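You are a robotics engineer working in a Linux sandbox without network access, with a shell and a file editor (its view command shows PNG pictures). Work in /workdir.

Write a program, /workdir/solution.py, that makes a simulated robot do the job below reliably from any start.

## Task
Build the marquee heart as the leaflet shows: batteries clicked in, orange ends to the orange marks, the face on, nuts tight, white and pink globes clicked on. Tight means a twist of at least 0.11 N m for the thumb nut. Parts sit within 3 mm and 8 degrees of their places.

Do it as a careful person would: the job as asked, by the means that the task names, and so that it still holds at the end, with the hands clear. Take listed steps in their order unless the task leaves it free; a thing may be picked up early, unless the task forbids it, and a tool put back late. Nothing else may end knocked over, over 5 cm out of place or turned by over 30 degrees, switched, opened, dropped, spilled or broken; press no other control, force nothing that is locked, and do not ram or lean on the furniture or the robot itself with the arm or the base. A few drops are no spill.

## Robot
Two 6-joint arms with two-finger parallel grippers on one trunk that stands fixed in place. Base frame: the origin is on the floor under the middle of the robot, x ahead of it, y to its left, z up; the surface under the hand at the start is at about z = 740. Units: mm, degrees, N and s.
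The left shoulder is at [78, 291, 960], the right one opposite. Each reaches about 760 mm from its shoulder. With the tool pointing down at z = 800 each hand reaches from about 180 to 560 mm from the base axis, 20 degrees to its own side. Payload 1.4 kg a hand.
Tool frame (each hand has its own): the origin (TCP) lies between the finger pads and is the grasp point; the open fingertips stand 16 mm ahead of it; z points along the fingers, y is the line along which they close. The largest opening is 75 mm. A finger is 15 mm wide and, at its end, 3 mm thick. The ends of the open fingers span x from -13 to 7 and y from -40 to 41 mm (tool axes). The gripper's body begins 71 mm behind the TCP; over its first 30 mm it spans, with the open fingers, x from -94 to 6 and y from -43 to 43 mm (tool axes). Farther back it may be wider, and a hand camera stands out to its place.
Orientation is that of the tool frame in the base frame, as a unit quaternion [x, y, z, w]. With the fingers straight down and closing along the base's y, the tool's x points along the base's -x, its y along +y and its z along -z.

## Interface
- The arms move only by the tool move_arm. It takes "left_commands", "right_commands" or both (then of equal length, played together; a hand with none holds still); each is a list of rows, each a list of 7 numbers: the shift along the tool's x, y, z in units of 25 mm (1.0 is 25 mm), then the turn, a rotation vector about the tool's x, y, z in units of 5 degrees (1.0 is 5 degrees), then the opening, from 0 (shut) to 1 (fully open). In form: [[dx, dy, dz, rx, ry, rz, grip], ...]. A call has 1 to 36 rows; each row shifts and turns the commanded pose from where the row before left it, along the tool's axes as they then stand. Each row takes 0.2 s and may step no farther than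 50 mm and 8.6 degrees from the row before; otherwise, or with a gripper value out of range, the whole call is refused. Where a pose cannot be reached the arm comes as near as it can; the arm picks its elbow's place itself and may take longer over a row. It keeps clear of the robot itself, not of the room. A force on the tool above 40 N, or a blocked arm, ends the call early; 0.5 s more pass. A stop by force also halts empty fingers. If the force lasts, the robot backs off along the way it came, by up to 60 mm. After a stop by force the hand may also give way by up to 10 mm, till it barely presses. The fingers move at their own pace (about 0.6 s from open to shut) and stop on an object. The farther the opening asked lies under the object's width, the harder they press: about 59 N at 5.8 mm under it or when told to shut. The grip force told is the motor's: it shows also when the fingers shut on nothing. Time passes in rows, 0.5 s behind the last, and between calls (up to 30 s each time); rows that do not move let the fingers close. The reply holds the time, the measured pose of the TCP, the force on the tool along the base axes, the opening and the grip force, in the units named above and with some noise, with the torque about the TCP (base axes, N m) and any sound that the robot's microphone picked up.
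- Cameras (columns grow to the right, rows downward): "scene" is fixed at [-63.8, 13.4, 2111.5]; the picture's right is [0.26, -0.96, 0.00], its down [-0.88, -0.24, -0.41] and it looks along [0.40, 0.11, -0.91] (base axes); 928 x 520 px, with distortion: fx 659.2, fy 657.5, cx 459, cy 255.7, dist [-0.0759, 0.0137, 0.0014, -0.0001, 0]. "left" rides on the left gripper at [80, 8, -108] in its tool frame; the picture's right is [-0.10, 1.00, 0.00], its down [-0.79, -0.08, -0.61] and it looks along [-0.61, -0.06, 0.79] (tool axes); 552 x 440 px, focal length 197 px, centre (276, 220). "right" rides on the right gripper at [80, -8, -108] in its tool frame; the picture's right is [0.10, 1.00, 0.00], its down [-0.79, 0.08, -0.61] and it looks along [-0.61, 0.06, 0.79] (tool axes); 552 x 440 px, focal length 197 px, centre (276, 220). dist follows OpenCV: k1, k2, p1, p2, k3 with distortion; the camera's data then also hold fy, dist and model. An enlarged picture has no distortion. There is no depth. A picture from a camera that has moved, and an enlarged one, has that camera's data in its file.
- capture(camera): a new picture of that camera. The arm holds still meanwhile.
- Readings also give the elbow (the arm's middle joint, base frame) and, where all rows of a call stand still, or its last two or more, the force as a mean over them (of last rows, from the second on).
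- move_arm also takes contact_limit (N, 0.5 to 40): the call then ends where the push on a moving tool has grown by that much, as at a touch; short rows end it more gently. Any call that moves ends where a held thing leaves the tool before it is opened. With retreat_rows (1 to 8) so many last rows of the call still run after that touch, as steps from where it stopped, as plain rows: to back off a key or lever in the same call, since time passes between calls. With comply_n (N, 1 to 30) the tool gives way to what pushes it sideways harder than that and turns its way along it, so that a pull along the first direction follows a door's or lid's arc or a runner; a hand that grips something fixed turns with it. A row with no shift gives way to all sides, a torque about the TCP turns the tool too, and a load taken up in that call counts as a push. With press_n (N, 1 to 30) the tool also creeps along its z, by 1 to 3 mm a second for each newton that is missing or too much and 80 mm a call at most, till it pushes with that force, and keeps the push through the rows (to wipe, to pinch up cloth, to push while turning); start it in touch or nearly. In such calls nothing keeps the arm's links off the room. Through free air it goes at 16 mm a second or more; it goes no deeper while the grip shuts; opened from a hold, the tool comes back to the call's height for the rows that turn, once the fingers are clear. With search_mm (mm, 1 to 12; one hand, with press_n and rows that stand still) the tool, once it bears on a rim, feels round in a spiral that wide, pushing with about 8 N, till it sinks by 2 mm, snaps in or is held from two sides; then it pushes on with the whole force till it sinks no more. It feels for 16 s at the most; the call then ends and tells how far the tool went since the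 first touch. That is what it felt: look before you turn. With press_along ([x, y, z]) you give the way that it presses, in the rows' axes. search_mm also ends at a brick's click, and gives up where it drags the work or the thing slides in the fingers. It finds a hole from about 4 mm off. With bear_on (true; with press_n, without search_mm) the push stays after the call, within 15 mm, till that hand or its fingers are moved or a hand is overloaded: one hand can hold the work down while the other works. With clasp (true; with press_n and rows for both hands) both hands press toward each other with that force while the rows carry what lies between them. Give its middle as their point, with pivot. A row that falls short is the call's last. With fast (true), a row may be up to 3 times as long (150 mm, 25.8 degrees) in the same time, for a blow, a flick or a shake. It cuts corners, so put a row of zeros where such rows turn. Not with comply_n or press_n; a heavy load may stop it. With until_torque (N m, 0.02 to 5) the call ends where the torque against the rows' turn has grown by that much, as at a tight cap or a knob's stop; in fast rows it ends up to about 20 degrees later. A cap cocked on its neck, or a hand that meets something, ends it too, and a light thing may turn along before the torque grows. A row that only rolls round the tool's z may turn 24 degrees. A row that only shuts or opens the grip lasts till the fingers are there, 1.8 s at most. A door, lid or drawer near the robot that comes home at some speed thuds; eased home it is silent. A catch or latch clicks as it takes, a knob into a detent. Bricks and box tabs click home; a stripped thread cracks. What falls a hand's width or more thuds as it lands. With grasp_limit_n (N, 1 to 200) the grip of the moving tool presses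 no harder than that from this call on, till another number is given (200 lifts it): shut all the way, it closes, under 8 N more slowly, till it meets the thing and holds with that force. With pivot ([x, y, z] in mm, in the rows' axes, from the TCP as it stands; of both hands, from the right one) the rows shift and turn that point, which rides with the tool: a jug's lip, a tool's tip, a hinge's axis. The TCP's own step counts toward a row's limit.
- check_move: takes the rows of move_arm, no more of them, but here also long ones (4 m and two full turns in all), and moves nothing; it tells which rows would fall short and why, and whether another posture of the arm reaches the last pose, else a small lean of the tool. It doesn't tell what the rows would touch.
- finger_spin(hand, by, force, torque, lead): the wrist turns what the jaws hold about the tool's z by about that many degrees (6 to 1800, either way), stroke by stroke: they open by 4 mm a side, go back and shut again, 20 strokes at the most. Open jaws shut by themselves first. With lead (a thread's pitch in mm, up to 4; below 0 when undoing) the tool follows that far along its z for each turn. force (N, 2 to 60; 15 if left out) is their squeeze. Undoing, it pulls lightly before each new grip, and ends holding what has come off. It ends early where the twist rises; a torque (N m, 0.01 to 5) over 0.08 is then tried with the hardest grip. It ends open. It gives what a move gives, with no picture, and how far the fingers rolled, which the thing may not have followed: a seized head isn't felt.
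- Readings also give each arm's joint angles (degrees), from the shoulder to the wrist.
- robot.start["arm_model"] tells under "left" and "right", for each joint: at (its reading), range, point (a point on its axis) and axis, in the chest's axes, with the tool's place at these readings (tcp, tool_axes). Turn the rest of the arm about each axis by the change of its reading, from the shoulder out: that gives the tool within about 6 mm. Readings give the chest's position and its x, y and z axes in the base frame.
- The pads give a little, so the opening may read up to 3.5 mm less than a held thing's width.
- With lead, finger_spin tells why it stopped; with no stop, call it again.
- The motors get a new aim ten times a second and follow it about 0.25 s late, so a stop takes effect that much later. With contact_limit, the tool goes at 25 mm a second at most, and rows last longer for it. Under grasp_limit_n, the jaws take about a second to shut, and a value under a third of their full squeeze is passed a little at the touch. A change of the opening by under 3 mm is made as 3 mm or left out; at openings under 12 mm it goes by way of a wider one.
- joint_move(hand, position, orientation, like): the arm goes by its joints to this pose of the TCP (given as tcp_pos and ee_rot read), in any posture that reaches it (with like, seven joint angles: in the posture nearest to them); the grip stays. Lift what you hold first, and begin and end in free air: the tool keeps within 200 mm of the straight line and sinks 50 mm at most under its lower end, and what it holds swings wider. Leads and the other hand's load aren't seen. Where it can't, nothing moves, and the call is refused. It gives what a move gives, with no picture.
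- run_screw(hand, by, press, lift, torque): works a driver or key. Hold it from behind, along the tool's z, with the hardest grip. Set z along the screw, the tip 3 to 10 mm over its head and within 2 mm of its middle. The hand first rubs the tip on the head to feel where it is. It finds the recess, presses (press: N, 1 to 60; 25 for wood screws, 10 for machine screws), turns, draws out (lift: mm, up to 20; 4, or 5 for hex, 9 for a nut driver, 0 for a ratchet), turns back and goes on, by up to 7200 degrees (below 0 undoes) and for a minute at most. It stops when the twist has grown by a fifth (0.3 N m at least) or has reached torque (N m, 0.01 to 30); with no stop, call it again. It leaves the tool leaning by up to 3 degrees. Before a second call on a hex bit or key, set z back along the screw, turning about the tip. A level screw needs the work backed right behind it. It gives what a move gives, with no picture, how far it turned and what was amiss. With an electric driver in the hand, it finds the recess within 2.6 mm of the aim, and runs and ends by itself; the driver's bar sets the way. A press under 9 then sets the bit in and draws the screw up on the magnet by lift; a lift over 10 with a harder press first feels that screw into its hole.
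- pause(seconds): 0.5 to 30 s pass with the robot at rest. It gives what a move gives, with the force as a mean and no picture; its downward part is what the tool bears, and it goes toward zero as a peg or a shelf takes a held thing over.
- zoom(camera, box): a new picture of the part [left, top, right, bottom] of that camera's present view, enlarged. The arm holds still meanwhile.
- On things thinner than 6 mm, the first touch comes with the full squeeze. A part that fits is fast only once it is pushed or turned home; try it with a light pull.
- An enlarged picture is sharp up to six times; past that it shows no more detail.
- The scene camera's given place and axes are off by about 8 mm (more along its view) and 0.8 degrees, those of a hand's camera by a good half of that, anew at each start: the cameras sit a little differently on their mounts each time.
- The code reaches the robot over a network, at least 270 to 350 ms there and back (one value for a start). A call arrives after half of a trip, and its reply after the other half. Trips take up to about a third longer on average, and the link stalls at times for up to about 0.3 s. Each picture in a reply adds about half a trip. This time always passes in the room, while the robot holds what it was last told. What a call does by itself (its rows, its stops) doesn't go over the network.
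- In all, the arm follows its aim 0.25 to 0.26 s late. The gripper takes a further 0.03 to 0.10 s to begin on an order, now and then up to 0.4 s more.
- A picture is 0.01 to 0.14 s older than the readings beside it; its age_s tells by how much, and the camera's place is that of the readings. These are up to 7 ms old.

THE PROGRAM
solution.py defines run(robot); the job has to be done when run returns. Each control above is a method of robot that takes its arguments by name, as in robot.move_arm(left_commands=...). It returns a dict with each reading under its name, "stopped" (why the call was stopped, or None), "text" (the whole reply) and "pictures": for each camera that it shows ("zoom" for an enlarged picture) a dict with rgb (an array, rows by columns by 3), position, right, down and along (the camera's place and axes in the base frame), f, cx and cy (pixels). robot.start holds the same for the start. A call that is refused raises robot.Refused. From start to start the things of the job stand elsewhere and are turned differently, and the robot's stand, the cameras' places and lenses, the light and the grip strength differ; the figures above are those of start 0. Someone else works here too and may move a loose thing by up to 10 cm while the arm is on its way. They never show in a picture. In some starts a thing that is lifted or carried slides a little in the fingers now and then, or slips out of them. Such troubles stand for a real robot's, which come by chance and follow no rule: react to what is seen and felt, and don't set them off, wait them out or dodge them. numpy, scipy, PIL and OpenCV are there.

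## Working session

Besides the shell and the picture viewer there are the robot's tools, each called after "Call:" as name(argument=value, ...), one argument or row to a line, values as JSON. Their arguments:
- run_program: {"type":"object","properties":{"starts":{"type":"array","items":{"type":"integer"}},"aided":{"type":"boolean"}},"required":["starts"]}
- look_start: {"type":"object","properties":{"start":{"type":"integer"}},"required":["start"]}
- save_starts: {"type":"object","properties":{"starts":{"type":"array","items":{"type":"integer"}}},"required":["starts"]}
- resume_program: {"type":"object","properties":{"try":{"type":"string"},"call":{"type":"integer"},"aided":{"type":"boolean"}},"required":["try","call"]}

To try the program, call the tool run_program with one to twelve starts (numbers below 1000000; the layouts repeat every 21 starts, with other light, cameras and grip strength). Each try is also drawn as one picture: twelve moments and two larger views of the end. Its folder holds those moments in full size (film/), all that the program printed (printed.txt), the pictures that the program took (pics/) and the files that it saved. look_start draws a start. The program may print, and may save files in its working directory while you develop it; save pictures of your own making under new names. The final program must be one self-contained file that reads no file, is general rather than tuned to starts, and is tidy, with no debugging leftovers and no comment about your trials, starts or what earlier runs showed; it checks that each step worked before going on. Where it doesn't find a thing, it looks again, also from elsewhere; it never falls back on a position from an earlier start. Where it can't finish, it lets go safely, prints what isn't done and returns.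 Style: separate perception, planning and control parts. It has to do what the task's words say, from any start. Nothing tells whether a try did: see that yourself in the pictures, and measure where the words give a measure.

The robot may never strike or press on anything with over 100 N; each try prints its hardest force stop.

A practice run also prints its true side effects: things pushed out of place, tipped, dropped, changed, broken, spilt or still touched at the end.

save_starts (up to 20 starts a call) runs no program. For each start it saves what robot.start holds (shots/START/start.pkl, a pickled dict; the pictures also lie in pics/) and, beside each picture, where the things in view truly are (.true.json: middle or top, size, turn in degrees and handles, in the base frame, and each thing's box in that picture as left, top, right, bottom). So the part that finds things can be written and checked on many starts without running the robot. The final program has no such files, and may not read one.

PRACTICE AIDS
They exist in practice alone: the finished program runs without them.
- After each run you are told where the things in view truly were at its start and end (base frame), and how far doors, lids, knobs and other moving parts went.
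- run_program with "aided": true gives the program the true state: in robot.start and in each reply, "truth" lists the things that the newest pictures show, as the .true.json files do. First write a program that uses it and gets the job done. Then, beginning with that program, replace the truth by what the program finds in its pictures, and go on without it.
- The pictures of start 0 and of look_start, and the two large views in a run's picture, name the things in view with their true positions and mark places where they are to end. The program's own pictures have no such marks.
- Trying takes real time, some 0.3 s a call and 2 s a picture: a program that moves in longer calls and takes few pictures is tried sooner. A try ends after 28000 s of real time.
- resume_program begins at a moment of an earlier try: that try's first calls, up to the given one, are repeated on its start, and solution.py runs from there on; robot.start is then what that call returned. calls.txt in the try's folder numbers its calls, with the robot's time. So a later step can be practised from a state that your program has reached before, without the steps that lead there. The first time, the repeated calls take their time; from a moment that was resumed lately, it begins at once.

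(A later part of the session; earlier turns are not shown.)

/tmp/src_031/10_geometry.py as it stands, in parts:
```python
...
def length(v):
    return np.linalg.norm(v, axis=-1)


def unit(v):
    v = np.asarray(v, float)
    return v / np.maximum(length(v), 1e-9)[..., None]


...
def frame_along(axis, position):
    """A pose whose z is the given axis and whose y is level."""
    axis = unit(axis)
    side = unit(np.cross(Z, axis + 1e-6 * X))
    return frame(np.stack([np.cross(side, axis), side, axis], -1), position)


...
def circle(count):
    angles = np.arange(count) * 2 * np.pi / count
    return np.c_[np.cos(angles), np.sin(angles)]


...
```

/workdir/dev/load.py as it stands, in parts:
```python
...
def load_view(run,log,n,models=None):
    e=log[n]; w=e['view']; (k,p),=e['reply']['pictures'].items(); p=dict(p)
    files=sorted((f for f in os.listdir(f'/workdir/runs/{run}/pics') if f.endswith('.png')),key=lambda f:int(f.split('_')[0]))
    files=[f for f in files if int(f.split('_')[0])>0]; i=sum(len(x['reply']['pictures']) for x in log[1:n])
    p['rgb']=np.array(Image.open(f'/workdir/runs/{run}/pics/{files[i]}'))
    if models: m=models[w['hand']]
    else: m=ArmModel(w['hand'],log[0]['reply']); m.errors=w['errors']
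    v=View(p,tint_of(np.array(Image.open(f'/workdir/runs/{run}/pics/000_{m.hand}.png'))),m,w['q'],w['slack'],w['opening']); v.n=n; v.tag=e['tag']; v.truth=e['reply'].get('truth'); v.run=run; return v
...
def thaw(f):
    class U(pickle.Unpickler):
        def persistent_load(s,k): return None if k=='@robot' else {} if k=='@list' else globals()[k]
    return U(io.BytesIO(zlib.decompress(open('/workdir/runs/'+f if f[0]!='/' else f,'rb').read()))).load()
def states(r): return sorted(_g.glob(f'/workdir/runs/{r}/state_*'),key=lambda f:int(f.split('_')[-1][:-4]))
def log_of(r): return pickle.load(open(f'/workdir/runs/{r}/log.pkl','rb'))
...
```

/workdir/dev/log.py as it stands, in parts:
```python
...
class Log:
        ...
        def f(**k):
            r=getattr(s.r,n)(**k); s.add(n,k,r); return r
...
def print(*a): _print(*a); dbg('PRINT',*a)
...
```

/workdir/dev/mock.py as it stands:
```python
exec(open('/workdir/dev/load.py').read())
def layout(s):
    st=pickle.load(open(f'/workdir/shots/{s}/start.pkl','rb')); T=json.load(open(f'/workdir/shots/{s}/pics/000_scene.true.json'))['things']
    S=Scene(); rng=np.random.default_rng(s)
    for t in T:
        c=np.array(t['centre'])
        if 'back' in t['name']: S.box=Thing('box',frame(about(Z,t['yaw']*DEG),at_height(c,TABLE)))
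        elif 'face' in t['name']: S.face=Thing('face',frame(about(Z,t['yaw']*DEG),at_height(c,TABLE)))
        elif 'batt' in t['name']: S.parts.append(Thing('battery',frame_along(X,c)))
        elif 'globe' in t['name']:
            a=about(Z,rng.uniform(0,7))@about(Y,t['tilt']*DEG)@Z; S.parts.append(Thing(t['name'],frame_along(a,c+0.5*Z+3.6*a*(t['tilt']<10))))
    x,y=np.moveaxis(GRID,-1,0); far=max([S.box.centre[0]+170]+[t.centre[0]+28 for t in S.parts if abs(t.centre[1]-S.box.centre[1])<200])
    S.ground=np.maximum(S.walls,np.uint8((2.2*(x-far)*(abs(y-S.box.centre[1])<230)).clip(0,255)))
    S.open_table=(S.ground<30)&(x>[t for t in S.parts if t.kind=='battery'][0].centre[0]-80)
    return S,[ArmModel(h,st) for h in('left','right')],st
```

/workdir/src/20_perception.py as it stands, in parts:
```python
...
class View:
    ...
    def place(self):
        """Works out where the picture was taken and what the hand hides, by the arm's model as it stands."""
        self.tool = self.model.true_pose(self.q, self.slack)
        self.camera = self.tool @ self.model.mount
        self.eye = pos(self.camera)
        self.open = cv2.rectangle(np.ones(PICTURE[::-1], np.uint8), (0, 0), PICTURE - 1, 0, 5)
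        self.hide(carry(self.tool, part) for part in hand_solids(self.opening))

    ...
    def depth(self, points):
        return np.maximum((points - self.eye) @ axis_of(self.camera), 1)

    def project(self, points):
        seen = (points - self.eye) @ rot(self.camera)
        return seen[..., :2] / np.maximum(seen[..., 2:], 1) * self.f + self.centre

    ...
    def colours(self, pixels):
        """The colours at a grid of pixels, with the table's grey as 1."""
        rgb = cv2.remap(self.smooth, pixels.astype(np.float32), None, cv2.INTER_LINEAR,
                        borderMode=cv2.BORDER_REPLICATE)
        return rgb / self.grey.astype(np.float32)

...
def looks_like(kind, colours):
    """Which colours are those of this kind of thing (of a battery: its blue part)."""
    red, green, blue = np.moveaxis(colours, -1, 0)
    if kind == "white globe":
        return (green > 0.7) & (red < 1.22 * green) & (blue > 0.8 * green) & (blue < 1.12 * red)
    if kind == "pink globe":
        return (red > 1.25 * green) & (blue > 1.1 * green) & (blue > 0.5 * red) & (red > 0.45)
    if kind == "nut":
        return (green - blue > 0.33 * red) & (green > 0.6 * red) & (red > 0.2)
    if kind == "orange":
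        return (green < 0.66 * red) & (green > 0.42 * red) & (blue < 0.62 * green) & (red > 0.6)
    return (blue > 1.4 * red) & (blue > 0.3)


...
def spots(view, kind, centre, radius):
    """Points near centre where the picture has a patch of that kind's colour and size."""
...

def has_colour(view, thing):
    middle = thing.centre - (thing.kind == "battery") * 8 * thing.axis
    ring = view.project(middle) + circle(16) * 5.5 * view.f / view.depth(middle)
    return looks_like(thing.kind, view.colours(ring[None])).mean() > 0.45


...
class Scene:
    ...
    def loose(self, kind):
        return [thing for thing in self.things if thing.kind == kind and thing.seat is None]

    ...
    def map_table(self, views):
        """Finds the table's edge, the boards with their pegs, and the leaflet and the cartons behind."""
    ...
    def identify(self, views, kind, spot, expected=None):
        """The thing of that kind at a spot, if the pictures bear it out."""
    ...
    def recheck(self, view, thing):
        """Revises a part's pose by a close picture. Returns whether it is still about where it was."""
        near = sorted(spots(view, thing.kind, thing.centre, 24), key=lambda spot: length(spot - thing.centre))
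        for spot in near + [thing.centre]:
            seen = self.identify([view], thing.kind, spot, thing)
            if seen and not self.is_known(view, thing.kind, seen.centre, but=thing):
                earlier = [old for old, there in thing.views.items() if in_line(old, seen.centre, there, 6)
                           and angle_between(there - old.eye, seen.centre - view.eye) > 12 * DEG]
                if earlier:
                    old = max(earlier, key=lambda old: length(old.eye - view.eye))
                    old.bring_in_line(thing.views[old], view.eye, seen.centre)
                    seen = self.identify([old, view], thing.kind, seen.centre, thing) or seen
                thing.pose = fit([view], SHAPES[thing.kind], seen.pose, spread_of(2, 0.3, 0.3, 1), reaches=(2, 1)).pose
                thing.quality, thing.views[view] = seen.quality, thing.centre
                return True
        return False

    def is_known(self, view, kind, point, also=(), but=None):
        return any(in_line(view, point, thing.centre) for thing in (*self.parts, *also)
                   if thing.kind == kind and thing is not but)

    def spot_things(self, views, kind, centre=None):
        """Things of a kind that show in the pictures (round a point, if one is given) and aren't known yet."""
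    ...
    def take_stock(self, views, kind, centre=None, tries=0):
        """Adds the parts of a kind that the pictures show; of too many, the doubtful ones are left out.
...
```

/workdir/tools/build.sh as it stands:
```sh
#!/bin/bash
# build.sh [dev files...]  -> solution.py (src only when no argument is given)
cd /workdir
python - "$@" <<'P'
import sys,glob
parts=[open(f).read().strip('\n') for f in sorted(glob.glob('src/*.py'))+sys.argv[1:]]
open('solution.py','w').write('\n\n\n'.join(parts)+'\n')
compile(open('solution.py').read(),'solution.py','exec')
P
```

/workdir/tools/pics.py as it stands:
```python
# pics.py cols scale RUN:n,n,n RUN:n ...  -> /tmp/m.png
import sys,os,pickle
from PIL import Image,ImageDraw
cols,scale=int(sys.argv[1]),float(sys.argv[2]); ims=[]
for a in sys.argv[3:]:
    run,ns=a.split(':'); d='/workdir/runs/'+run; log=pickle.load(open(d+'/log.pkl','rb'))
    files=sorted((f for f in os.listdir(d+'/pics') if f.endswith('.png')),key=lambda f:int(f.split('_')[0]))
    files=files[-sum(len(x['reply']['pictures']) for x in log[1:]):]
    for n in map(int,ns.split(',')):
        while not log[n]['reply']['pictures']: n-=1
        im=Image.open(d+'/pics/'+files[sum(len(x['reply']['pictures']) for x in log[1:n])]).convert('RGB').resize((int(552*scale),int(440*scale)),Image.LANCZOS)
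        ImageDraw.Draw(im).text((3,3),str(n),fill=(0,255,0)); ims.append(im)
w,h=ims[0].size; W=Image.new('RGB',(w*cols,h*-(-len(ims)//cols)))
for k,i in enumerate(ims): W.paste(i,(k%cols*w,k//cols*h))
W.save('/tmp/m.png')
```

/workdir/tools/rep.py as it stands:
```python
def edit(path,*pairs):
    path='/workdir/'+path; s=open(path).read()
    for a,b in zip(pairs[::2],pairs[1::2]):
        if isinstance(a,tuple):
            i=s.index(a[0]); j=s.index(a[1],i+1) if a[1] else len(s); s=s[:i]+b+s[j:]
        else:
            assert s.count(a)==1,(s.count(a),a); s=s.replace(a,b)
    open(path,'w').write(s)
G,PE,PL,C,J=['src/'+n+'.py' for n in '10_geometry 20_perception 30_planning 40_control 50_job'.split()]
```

```bash
cd /workdir && grep "refresh.*False" runs/031_start8[45][4-9]/dbg.txt runs/031_start85[0-2]/dbg.txt runs/031_start860/dbg.txt | cut -c10-200; python tools/pics.py 3 0.7 031_start849:721,723 031_start852:911 031_start844:1121 031_start855:704 031_start852:715
```

```text
start844/dbg.txt:[1121] refresh pink globe False [ 412.  -136.   760.5] ax [-0. -1. -0.] q1.00 0 true [357.0, -117.0, 760.0] tilt 91 yaw -89.0
start844/dbg.txt:[1123] refresh pink globe False [ 412.  -136.   760.5] ax [-0. -1. -0.] q1.00 0 true [357.0, -117.0, 760.0] tilt 91 yaw -89.0
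start845/dbg.txt:[607] refresh white globe False [552.3 -12.3 752.6] ax [-0.96 -0.13  0.26] q0.93 1 true [564.0, -16.0, 752.0] tilt 75 yaw 8.0
start845/dbg.txt:[647] refresh white globe False [556.7 108.6 752.6] ax [-0.79 -0.56  0.26] q1.00 1 true [569.0, 108.0, 752.0] tilt 75 yaw 36.0
start845/dbg.txt:[786] refresh white globe False [344.  148.  760.1] ax [0.06 0.06 1.  ] q0.98 0 true [352.0, 143.0, 756.0] tilt 0 yaw -124.0
start846/dbg.txt:[604] refresh white globe False [485.1  82.8 752.7] ax [-0.7  -0.72  0.01] q1.00 1 true [568.0, 85.0, 754.0] tilt 121 yaw 22.0
start848/dbg.txt:[851] refresh white globe False [400.  196.  759.5] ax [-0.  0.  1.] q1.00 0 true [396.0, 197.0, 756.0] tilt 0 yaw -126.0
start848/dbg.txt:[1029] refresh pink globe False [ 396.  -400.   759.9] ax [ 0.05 -0.03  1.  ] q1.00 0 true [398.0, -401.0, 756.0] tilt 0 yaw 150.0
start849/dbg.txt:[723] refresh white globe False [ 344.7 -301.2  752.7] ax [-0.76  0.59  0.26] q0.96 1 true [349.0, -304.0, 752.0] tilt 75 yaw -39.0
start849/dbg.txt:[821] refresh white globe False [340.  192.  760.1] ax [0.06 0.06 1.  ] q0.99 0 true [340.0, 187.0, 756.0] tilt 0 yaw -122.0
start854/dbg.txt:[744] refresh white globe False [344.  192.  759.5] ax [ 0. -0.  1.] q1.00 0 true [344.0, 193.0, 756.0] tilt 0 yaw -134.0
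start854/dbg.txt:[787] refresh white globe False [344.  192.  759.5] ax [-0. -0.  1.] q0.95 0 true [345.0, 193.0, 756.0] tilt 0 yaw -149.0
start855/dbg.txt:[704] refresh white globe False [ 360.  -328.   752.6] ax [-0.87  0.5   0.  ] q0.99 0 true [380.0, -302.0, 752.0] tilt 91 yaw 58.0
start855/dbg.txt:[706] refresh white globe False [ 360.  -328.   752.6] ax [-0.87  0.5   0.  ] q0.99 0 true [380.0, -302.0, 752.0] tilt 91 yaw 58.0
start855/dbg.txt:[781] refresh white globe False [ 332.  -364.   759.9] ax [0.04 0.04 1.  ] q0.98 0 true [332.0, -363.0, 756.0] tilt 0 yaw -136.0
start859/dbg.txt:[716] refresh white globe False [ 400.  -328.   752.6] ax [-0.87  0.5  -0.  ] q1.00 0 true [404.0, -322.0, 752.0] tilt 91 yaw 60.0
start850/dbg.txt:[679] refresh white globe False [ 380.  -216.   767.7] ax [ 0.02 -0.03  1.  ] q0.97 0 true [386.0, -220.0, 764.0] tilt 0 yaw 164.0
start850/dbg.txt:[736] refresh white globe False [ 380.  -216.   767.5] ax [-0.  0.  1.] q0.97 0 true [387.0, -220.0, 764.0] tilt 0 yaw 155.0
start852/dbg.txt:[715] refresh white globe False [ 412.  -328.   752.6] ax [-0.5  -0.87 -0.  ] q0.98 0 true [447.0, -336.0, 752.0] tilt 91 yaw -20.0
start852/dbg.txt:[717] refresh white globe False [ 412.  -328.   752.6] ax [-0.5  -0.87 -0.  ] q0.98 0 true [447.0, -336.0, 752.0] tilt 91 yaw -20.0
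start852/dbg.txt:[911] refresh pink globe False [ 579.2 -170.3  759.9] ax [ 0.82  0.57 -0.05] q0.92 0 true [652.0, -171.0, 751.0] tilt 73 yaw -147.0
start860/dbg.txt:[154] refresh nut False [577.9  19.5 748.7] ax [ 0.01 -0.    1.  ] q1.00 1 
```

View /tmp/m.png

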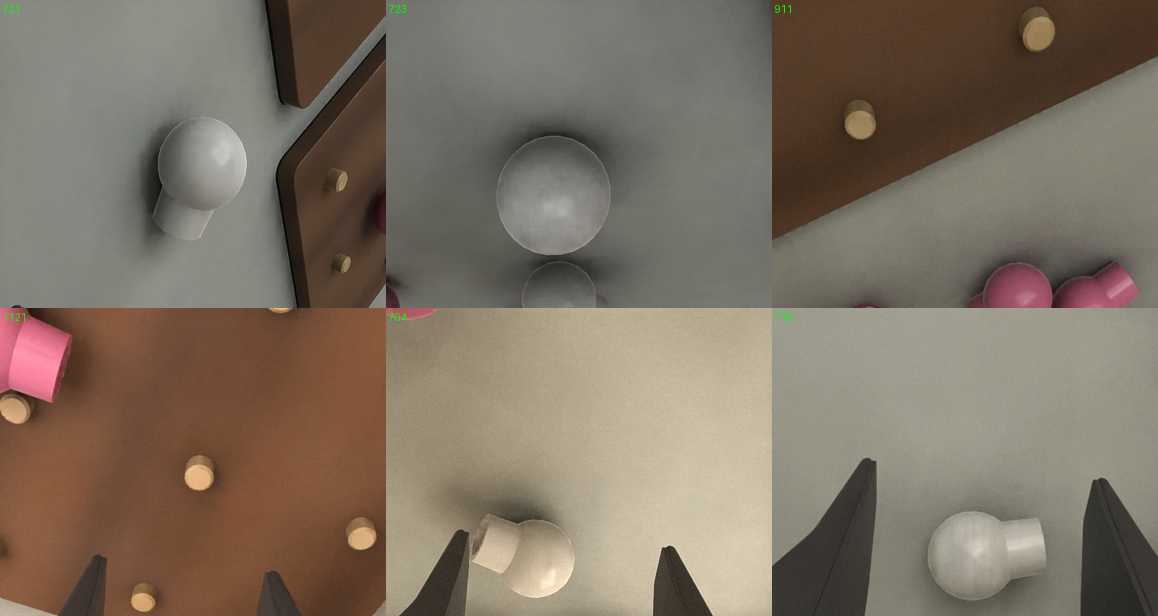

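```bash
cd /workdir && python tools/pics.py 4 0.6 031_start845:607,647,786 031_start848:851,1029 031_start854:744 031_start859:716 031_start850:679; cat > /tmp/t.py <<'E'
exec(open('/workdir/dev/load.py').read())
for r,n,c,ax in (('849',723,[344.7,-301.2,752.7],[-0.76,0.59,0.26]),('845',607,[552.3,-12.3,752.6],[-0.96,-0.13,0.26]),('845',647,[556.7,108.6,752.6],[-0.79,-0.56,0.26]),('845',786,[344,148,760.1],[0,0,1]),('848',851,[400,196,759.5],[0,0,1]),('859',716,[400,-328,752.6],[-.87,.5,0])):
    r='031_start'+r; log=log_of(r); f=[f for f in states(r) if int(f.split('_')[-1][:-4])<=n][-1]; sc=thaw(f).scene
    v=load_view(r,log,n); c=np.array(c,float)
    t=min(sc.loose('white globe'),key=lambda t:length(t.centre-c)); t.views={}; t.pose=frame_along(unit(np.array(ax,float)),c)
    sp=spots(v,t.kind,t.centre,24); print(r,n,'grey',v.grey,'spots',sp)
    for s in sp+[t.centre]:
        seen=sc.identify([v],t.kind,s,t); print('   ',seen and (seen.centre,seen.axis,seen.quality,sc.is_known(v,t.kind,seen.centre,but=t)), has_colour(v,t), v.colours(v.project(t.centre)[None,None]+circle(4)[None]*5.5*v.f/v.depth(t.centre)).mean((0,1)))
E
python /tmp/t.py
```

```text
031_start849 723 grey [114. 115. 108.] spots [array([ 359.7, -308.7,  752.7])]
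    (array([ 346.84, -300.3 ,  755.86]), array([-0.58,  0.74,  0.32]), np.float64(1.0), True) True [1.1  1.09 1.12]
    (array([ 346.86, -300.32,  755.85]), array([-0.59,  0.74,  0.31]), np.float64(1.0), True) True [1.1  1.09 1.12]
031_start845 607 grey [123. 120. 107.] spots []
    None False [0.9  0.18 0.22]
031_start845 647 grey [133. 129. 117.] spots []
    None False [1.07 0.58 0.62]
031_start845 786 grey [149. 147. 135.] spots [array([357.5, 160. , 760.1])]
    None True [0.71 0.7  0.7 ]
    None True [0.71 0.7  0.7 ]
031_start848 851 grey [128. 131. 120.] spots []
    None False [0.7  0.68 0.67]
031_start859 716 grey [145. 146. 137.] spots [array([ 404.5, -319. ,  752.6])]
    (array([ 403.52, -320.92,  753.9 ]), array([-0.87,  0.5 , -0.01]), np.float64(0.9787244968530204), False) True [0.83 0.82 0.81]
    None True [0.83 0.82 0.81]
```

View /tmp/m.png

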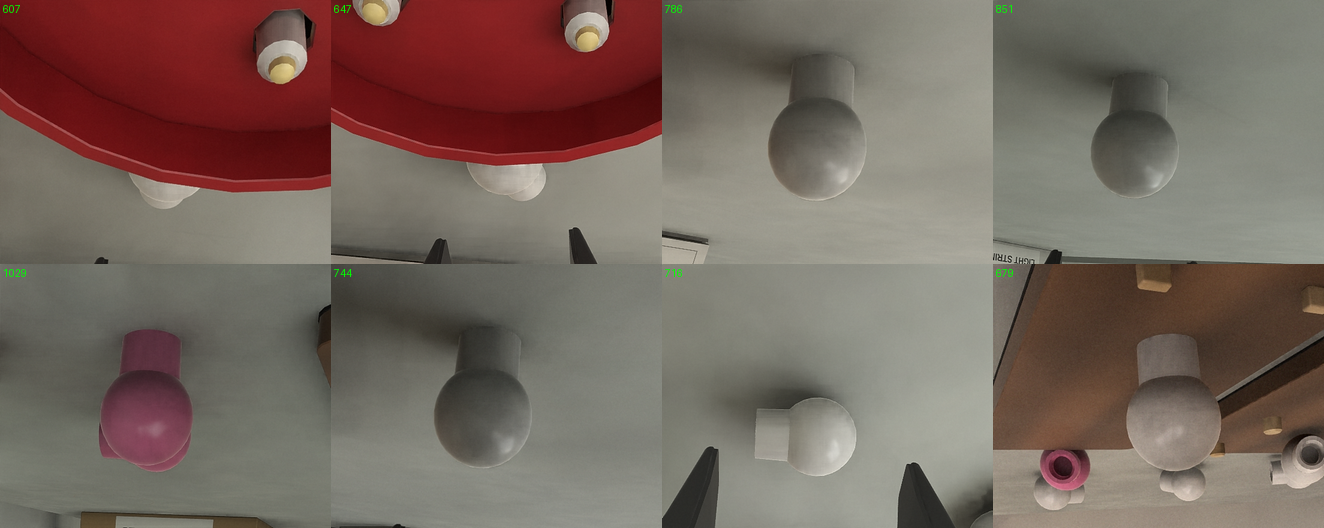

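```bash
cd /workdir && python - <<'E'
import sys; sys.path.insert(0,'/workdir/tools')
from rep import *
edit(PE,'''            if seen and not self.is_known(view, thing.kind, seen.centre, but=thing):
''','''            unmoved = seen and length(seen.centre - thing.centre) < 7
            if unmoved or seen and not self.is_known(view, thing.kind, seen.centre, but=thing):
''','(green > 0.7) & (red < 1.22','(green > 0.6) & (red < 1.22')
E
cat > dev/t_stock.py <<'E'
exec(open('/workdir/dev/load.py').read())
thr=float(sys.argv[1]); _ll=looks_like
def looks_like(kind,c):
    m=_ll(kind,c)
    return m&(c[...,1]>thr) if kind=='white globe' else m
for d in sorted(_g.glob('/workdir/runs/%s_*'%sys.argv[2])):
    r=os.path.basename(d); log=log_of(r); job=thaw(states(r)[0])
    V=[load_view(r,log,n) for n in range(1,60) if 'view' in log[n]][:24]
    for v in V: v.model=[m for m in job.models if m.hand==v.model.hand][0]; v.place()
    V=V[::2]+V[1::2]; s=job.scene; s.parts=[]; s.map_table(V); t0=time.time()
    for k in ('battery','nut'): s.take_stock(V,k)
    F=s.spot_things(V,'white globe'); T=np.array([t['centre'] for t in log[0]['reply']['truth'] if 'white' in t['name']])
    print(r[9:],len(T),sorted([(round(float(t.quality),2),int(length((T-t.centre)[:,:2]).min())) for t in F])[::-1],round(time.time()-t0),flush=True)
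E
export OMP_NUM_THREADS=1; (python dev/t_stock.py 0.7 031 > /tmp/a.txt 2>&1 &) ; python dev/t_stock.py 0.6 031 > /tmp/b.txt 2>&1; sleep 5; cat /tmp/a.txt; echo; cat /tmp/b.txt
```

```text
840 6 [(0.96, 14), (0.85, 13), (0.83, 15), (0.81, 13), (0.75, 8), (0.66, 11)] 10
844 6 [(1.0, 3), (0.99, 5), (0.94, 4), (0.93, 2), (0.76, 7), (0.69, 6), (0.61, 497), (0.54, 13), (0.53, 423)] 10
845 6 [(1.0, 12), (0.98, 11), (0.98, 8), (0.96, 12), (0.81, 10), (0.66, 12)] 10
846 6 [(0.95, 1), (0.94, 1), (0.85, 5), (0.85, 5), (0.81, 2), (0.8, 4), (0.69, 332), (0.61, 406)] 11
848 6 [(0.98, 4), (0.96, 4), (0.96, 1), (0.9, 4), (0.88, 4), (0.86, 2), (0.53, 25)] 10
849 6 [(0.94, 3), (0.93, 2), (0.89, 2), (0.87, 5), (0.86, 3), (0.6, 11)] 10
850 6 [(0.94, 3), (0.9, 10), (0.84, 10), (0.84, 4), (0.8, 11), (0.73, 3), (0.59, 222)] 11
852 6 [(0.98, 13), (0.95, 6), (0.93, 8), (0.88, 14), (0.88, 11), (0.85, 9)] 10
854 6 [(0.92, 2), (0.92, 2), (0.9, 4), (0.9, 3), (0.88, 5), (0.78, 2), (0.55, 199)] 10
855 6 [(0.97, 3), (0.95, 1), (0.94, 4), (0.91, 0), (0.9, 5), (0.88, 3), (0.75, 326), (0.54, 289)] 10
859 6 [(1.0, 4), (0.96, 6), (0.95, 3), (0.81, 4), (0.69, 5), (0.67, 6), (0.62, 414)] 10
860 6 [(0.99, 6), (0.99, 4), (0.95, 3), (0.82, 5), (0.81, 2), (0.77, 6), (0.62, 434), (0.61, 386)] 11

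840 6 [(0.96, 14), (0.85, 13), (0.83, 15), (0.81, 13), (0.75, 8), (0.66, 11)] 10
844 6 [(1.0, 3), (0.99, 5), (0.94, 4), (0.93, 2), (0.76, 7), (0.69, 6), (0.61, 497), (0.54, 13), (0.53, 423)] 10
845 6 [(1.0, 12), (0.98, 11), (0.98, 8), (0.96, 12), (0.81, 10), (0.66, 12)] 10
846 6 [(0.95, 1), (0.94, 1), (0.85, 5), (0.85, 5), (0.81, 2), (0.8, 4), (0.69, 332), (0.61, 406)] 12
848 6 [(0.98, 4), (0.96, 4), (0.96, 1), (0.9, 4), (0.88, 4), (0.86, 2), (0.61, 17), (0.53, 25)] 10
849 6 [(0.94, 3), (0.93, 2), (0.89, 2), (0.87, 5), (0.86, 3), (0.64, 16), (0.6, 11)] 11
850 6 [(0.94, 3), (0.9, 10), (0.84, 10), (0.84, 4), (0.8, 11), (0.73, 3), (0.65, 221)] 11
852 6 [(0.98, 13), (0.95, 6), (0.93, 8), (0.88, 14), (0.88, 11), (0.85, 9)] 11
854 6 [(0.92, 2), (0.92, 2), (0.9, 4), (0.9, 3), (0.88, 5), (0.78, 2), (0.55, 199)] 10
855 6 [(0.97, 3), (0.95, 1), (0.94, 4), (0.91, 0), (0.9, 5), (0.88, 3), (0.75, 326), (0.54, 289)] 10
859 6 [(1.0, 4), (0.96, 6), (0.95, 3), (0.81, 4), (0.69, 5), (0.67, 6), (0.62, 414)] 10
860 6 [(0.99, 6), (0.99, 4), (0.95, 3), (0.82, 5), (0.81, 2), (0.77, 6), (0.62, 434), (0.61, 386)] 11
```

```bash
cd /workdir && python - <<'E'
import sys; sys.path.insert(0,'/workdir/tools')
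from rep import *
edit(PE,'(green > 0.6) & (red < 1.22','(green > 0.7) & (red < 1.22',
'''def has_colour(view, thing):
''','''def has_colour(view, thing):
    """Whether the picture has a thing's colour in its middle, which may be in the shade."""
''','view.colours(ring[None])).mean() > 0.45','1.17 * view.colours(ring[None])).mean() > 0.45')
E
export OMP_NUM_THREADS=1; (python /tmp/t.py > /tmp/a.txt 2>&1 &) ; python dev/t_stock.py 0 031 > /tmp/b.txt 2>&1; cat /tmp/a.txt; echo; cat /tmp/b.txt
```

```text
031_start849 723 grey [114. 115. 108.] spots [array([ 359.7, -308.7,  752.7])]
    (array([ 346.84, -300.3 ,  755.86]), array([-0.58,  0.74,  0.32]), np.float64(1.0), True) True [1.1  1.09 1.12]
    (array([ 346.86, -300.32,  755.85]), array([-0.59,  0.74,  0.31]), np.float64(1.0), True) True [1.1  1.09 1.12]
031_start845 607 grey [123. 120. 107.] spots []
    None False [0.9  0.18 0.22]
031_start845 647 grey [133. 129. 117.] spots []
    None False [1.07 0.58 0.62]
031_start845 786 grey [149. 147. 135.] spots [array([357.5, 160. , 760.1])]
    (array([344.13, 147.07, 761.78]), array([-0.  ,  0.01,  1.  ]), np.float64(0.9133268395842581), False) True [0.71 0.7  0.7 ]
    (array([344.12, 147.05, 761.79]), array([-0.  ,  0.01,  1.  ]), np.float64(0.9165421726403536), False) True [0.71 0.7  0.7 ]
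031_start848 851 grey [128. 131. 120.] spots []
    (array([402.21, 197.57, 760.1 ]), array([-0.,  0.,  1.]), np.float64(0.9218163562593636), False) True [0.7  0.68 0.67]
031_start859 716 grey [145. 146. 137.] spots [array([ 404.5, -319. ,  752.6])]
    (array([ 403.52, -320.92,  753.9 ]), array([-0.87,  0.5 , -0.01]), np.float64(0.9787244968530204), False) True [0.83 0.82 0.81]
    None True [0.83 0.82 0.81]

840 6 [(0.96, 14), (0.85, 13), (0.83, 15), (0.81, 13), (0.75, 8), (0.66, 11)] 9
844 6 [(1.0, 3), (0.99, 5), (0.94, 4), (0.93, 2), (0.76, 7), (0.69, 6), (0.61, 497), (0.54, 13), (0.53, 423)] 10
845 6 [(1.0, 12), (0.98, 11), (0.98, 8), (0.96, 12), (0.81, 10), (0.66, 12)] 9
846 6 [(0.95, 1), (0.94, 1), (0.85, 5), (0.85, 5), (0.81, 2), (0.8, 4), (0.69, 332), (0.61, 406)] 10
848 6 [(0.98, 4), (0.96, 4), (0.96, 1), (0.9, 4), (0.88, 4), (0.86, 2), (0.53, 25)] 9
849 6 [(0.94, 3), (0.93, 2), (0.89, 2), (0.87, 5), (0.86, 3), (0.6, 11)] 10
850 6 [(0.94, 3), (0.9, 10), (0.84, 10), (0.84, 4), (0.8, 11), (0.73, 3), (0.59, 222)] 10
852 6 [(0.98, 13), (0.95, 6), (0.93, 8), (0.88, 14), (0.88, 11), (0.85, 9)] 9
854 6 [(0.92, 2), (0.92, 2), (0.9, 4), (0.9, 3), (0.88, 5), (0.78, 2), (0.55, 199)] 9
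855 6 [(0.97, 3), (0.95, 1), (0.94, 4), (0.91, 0), (0.9, 5), (0.88, 3), (0.75, 326), (0.54, 289)] 10
859 6 [(1.0, 4), (0.96, 6), (0.95, 3), (0.81, 4), (0.69, 5), (0.67, 6), (0.62, 414)] 10
860 6 [(0.99, 6), (0.99, 4), (0.95, 3), (0.82, 5), (0.81, 2), (0.77, 6), (0.62, 434), (0.61, 386)] 10
```

```bash
cd /workdir && tools/build.sh dev/log.py && cp -r src /tmp/src_032 && (OMP_NUM_THREADS=1 timeout 550 python dev/dry.py 8 2>&1 | tail -5)
```

```text
8: The heart is built.
   calls 775 sim 1269s cpu 66s
```

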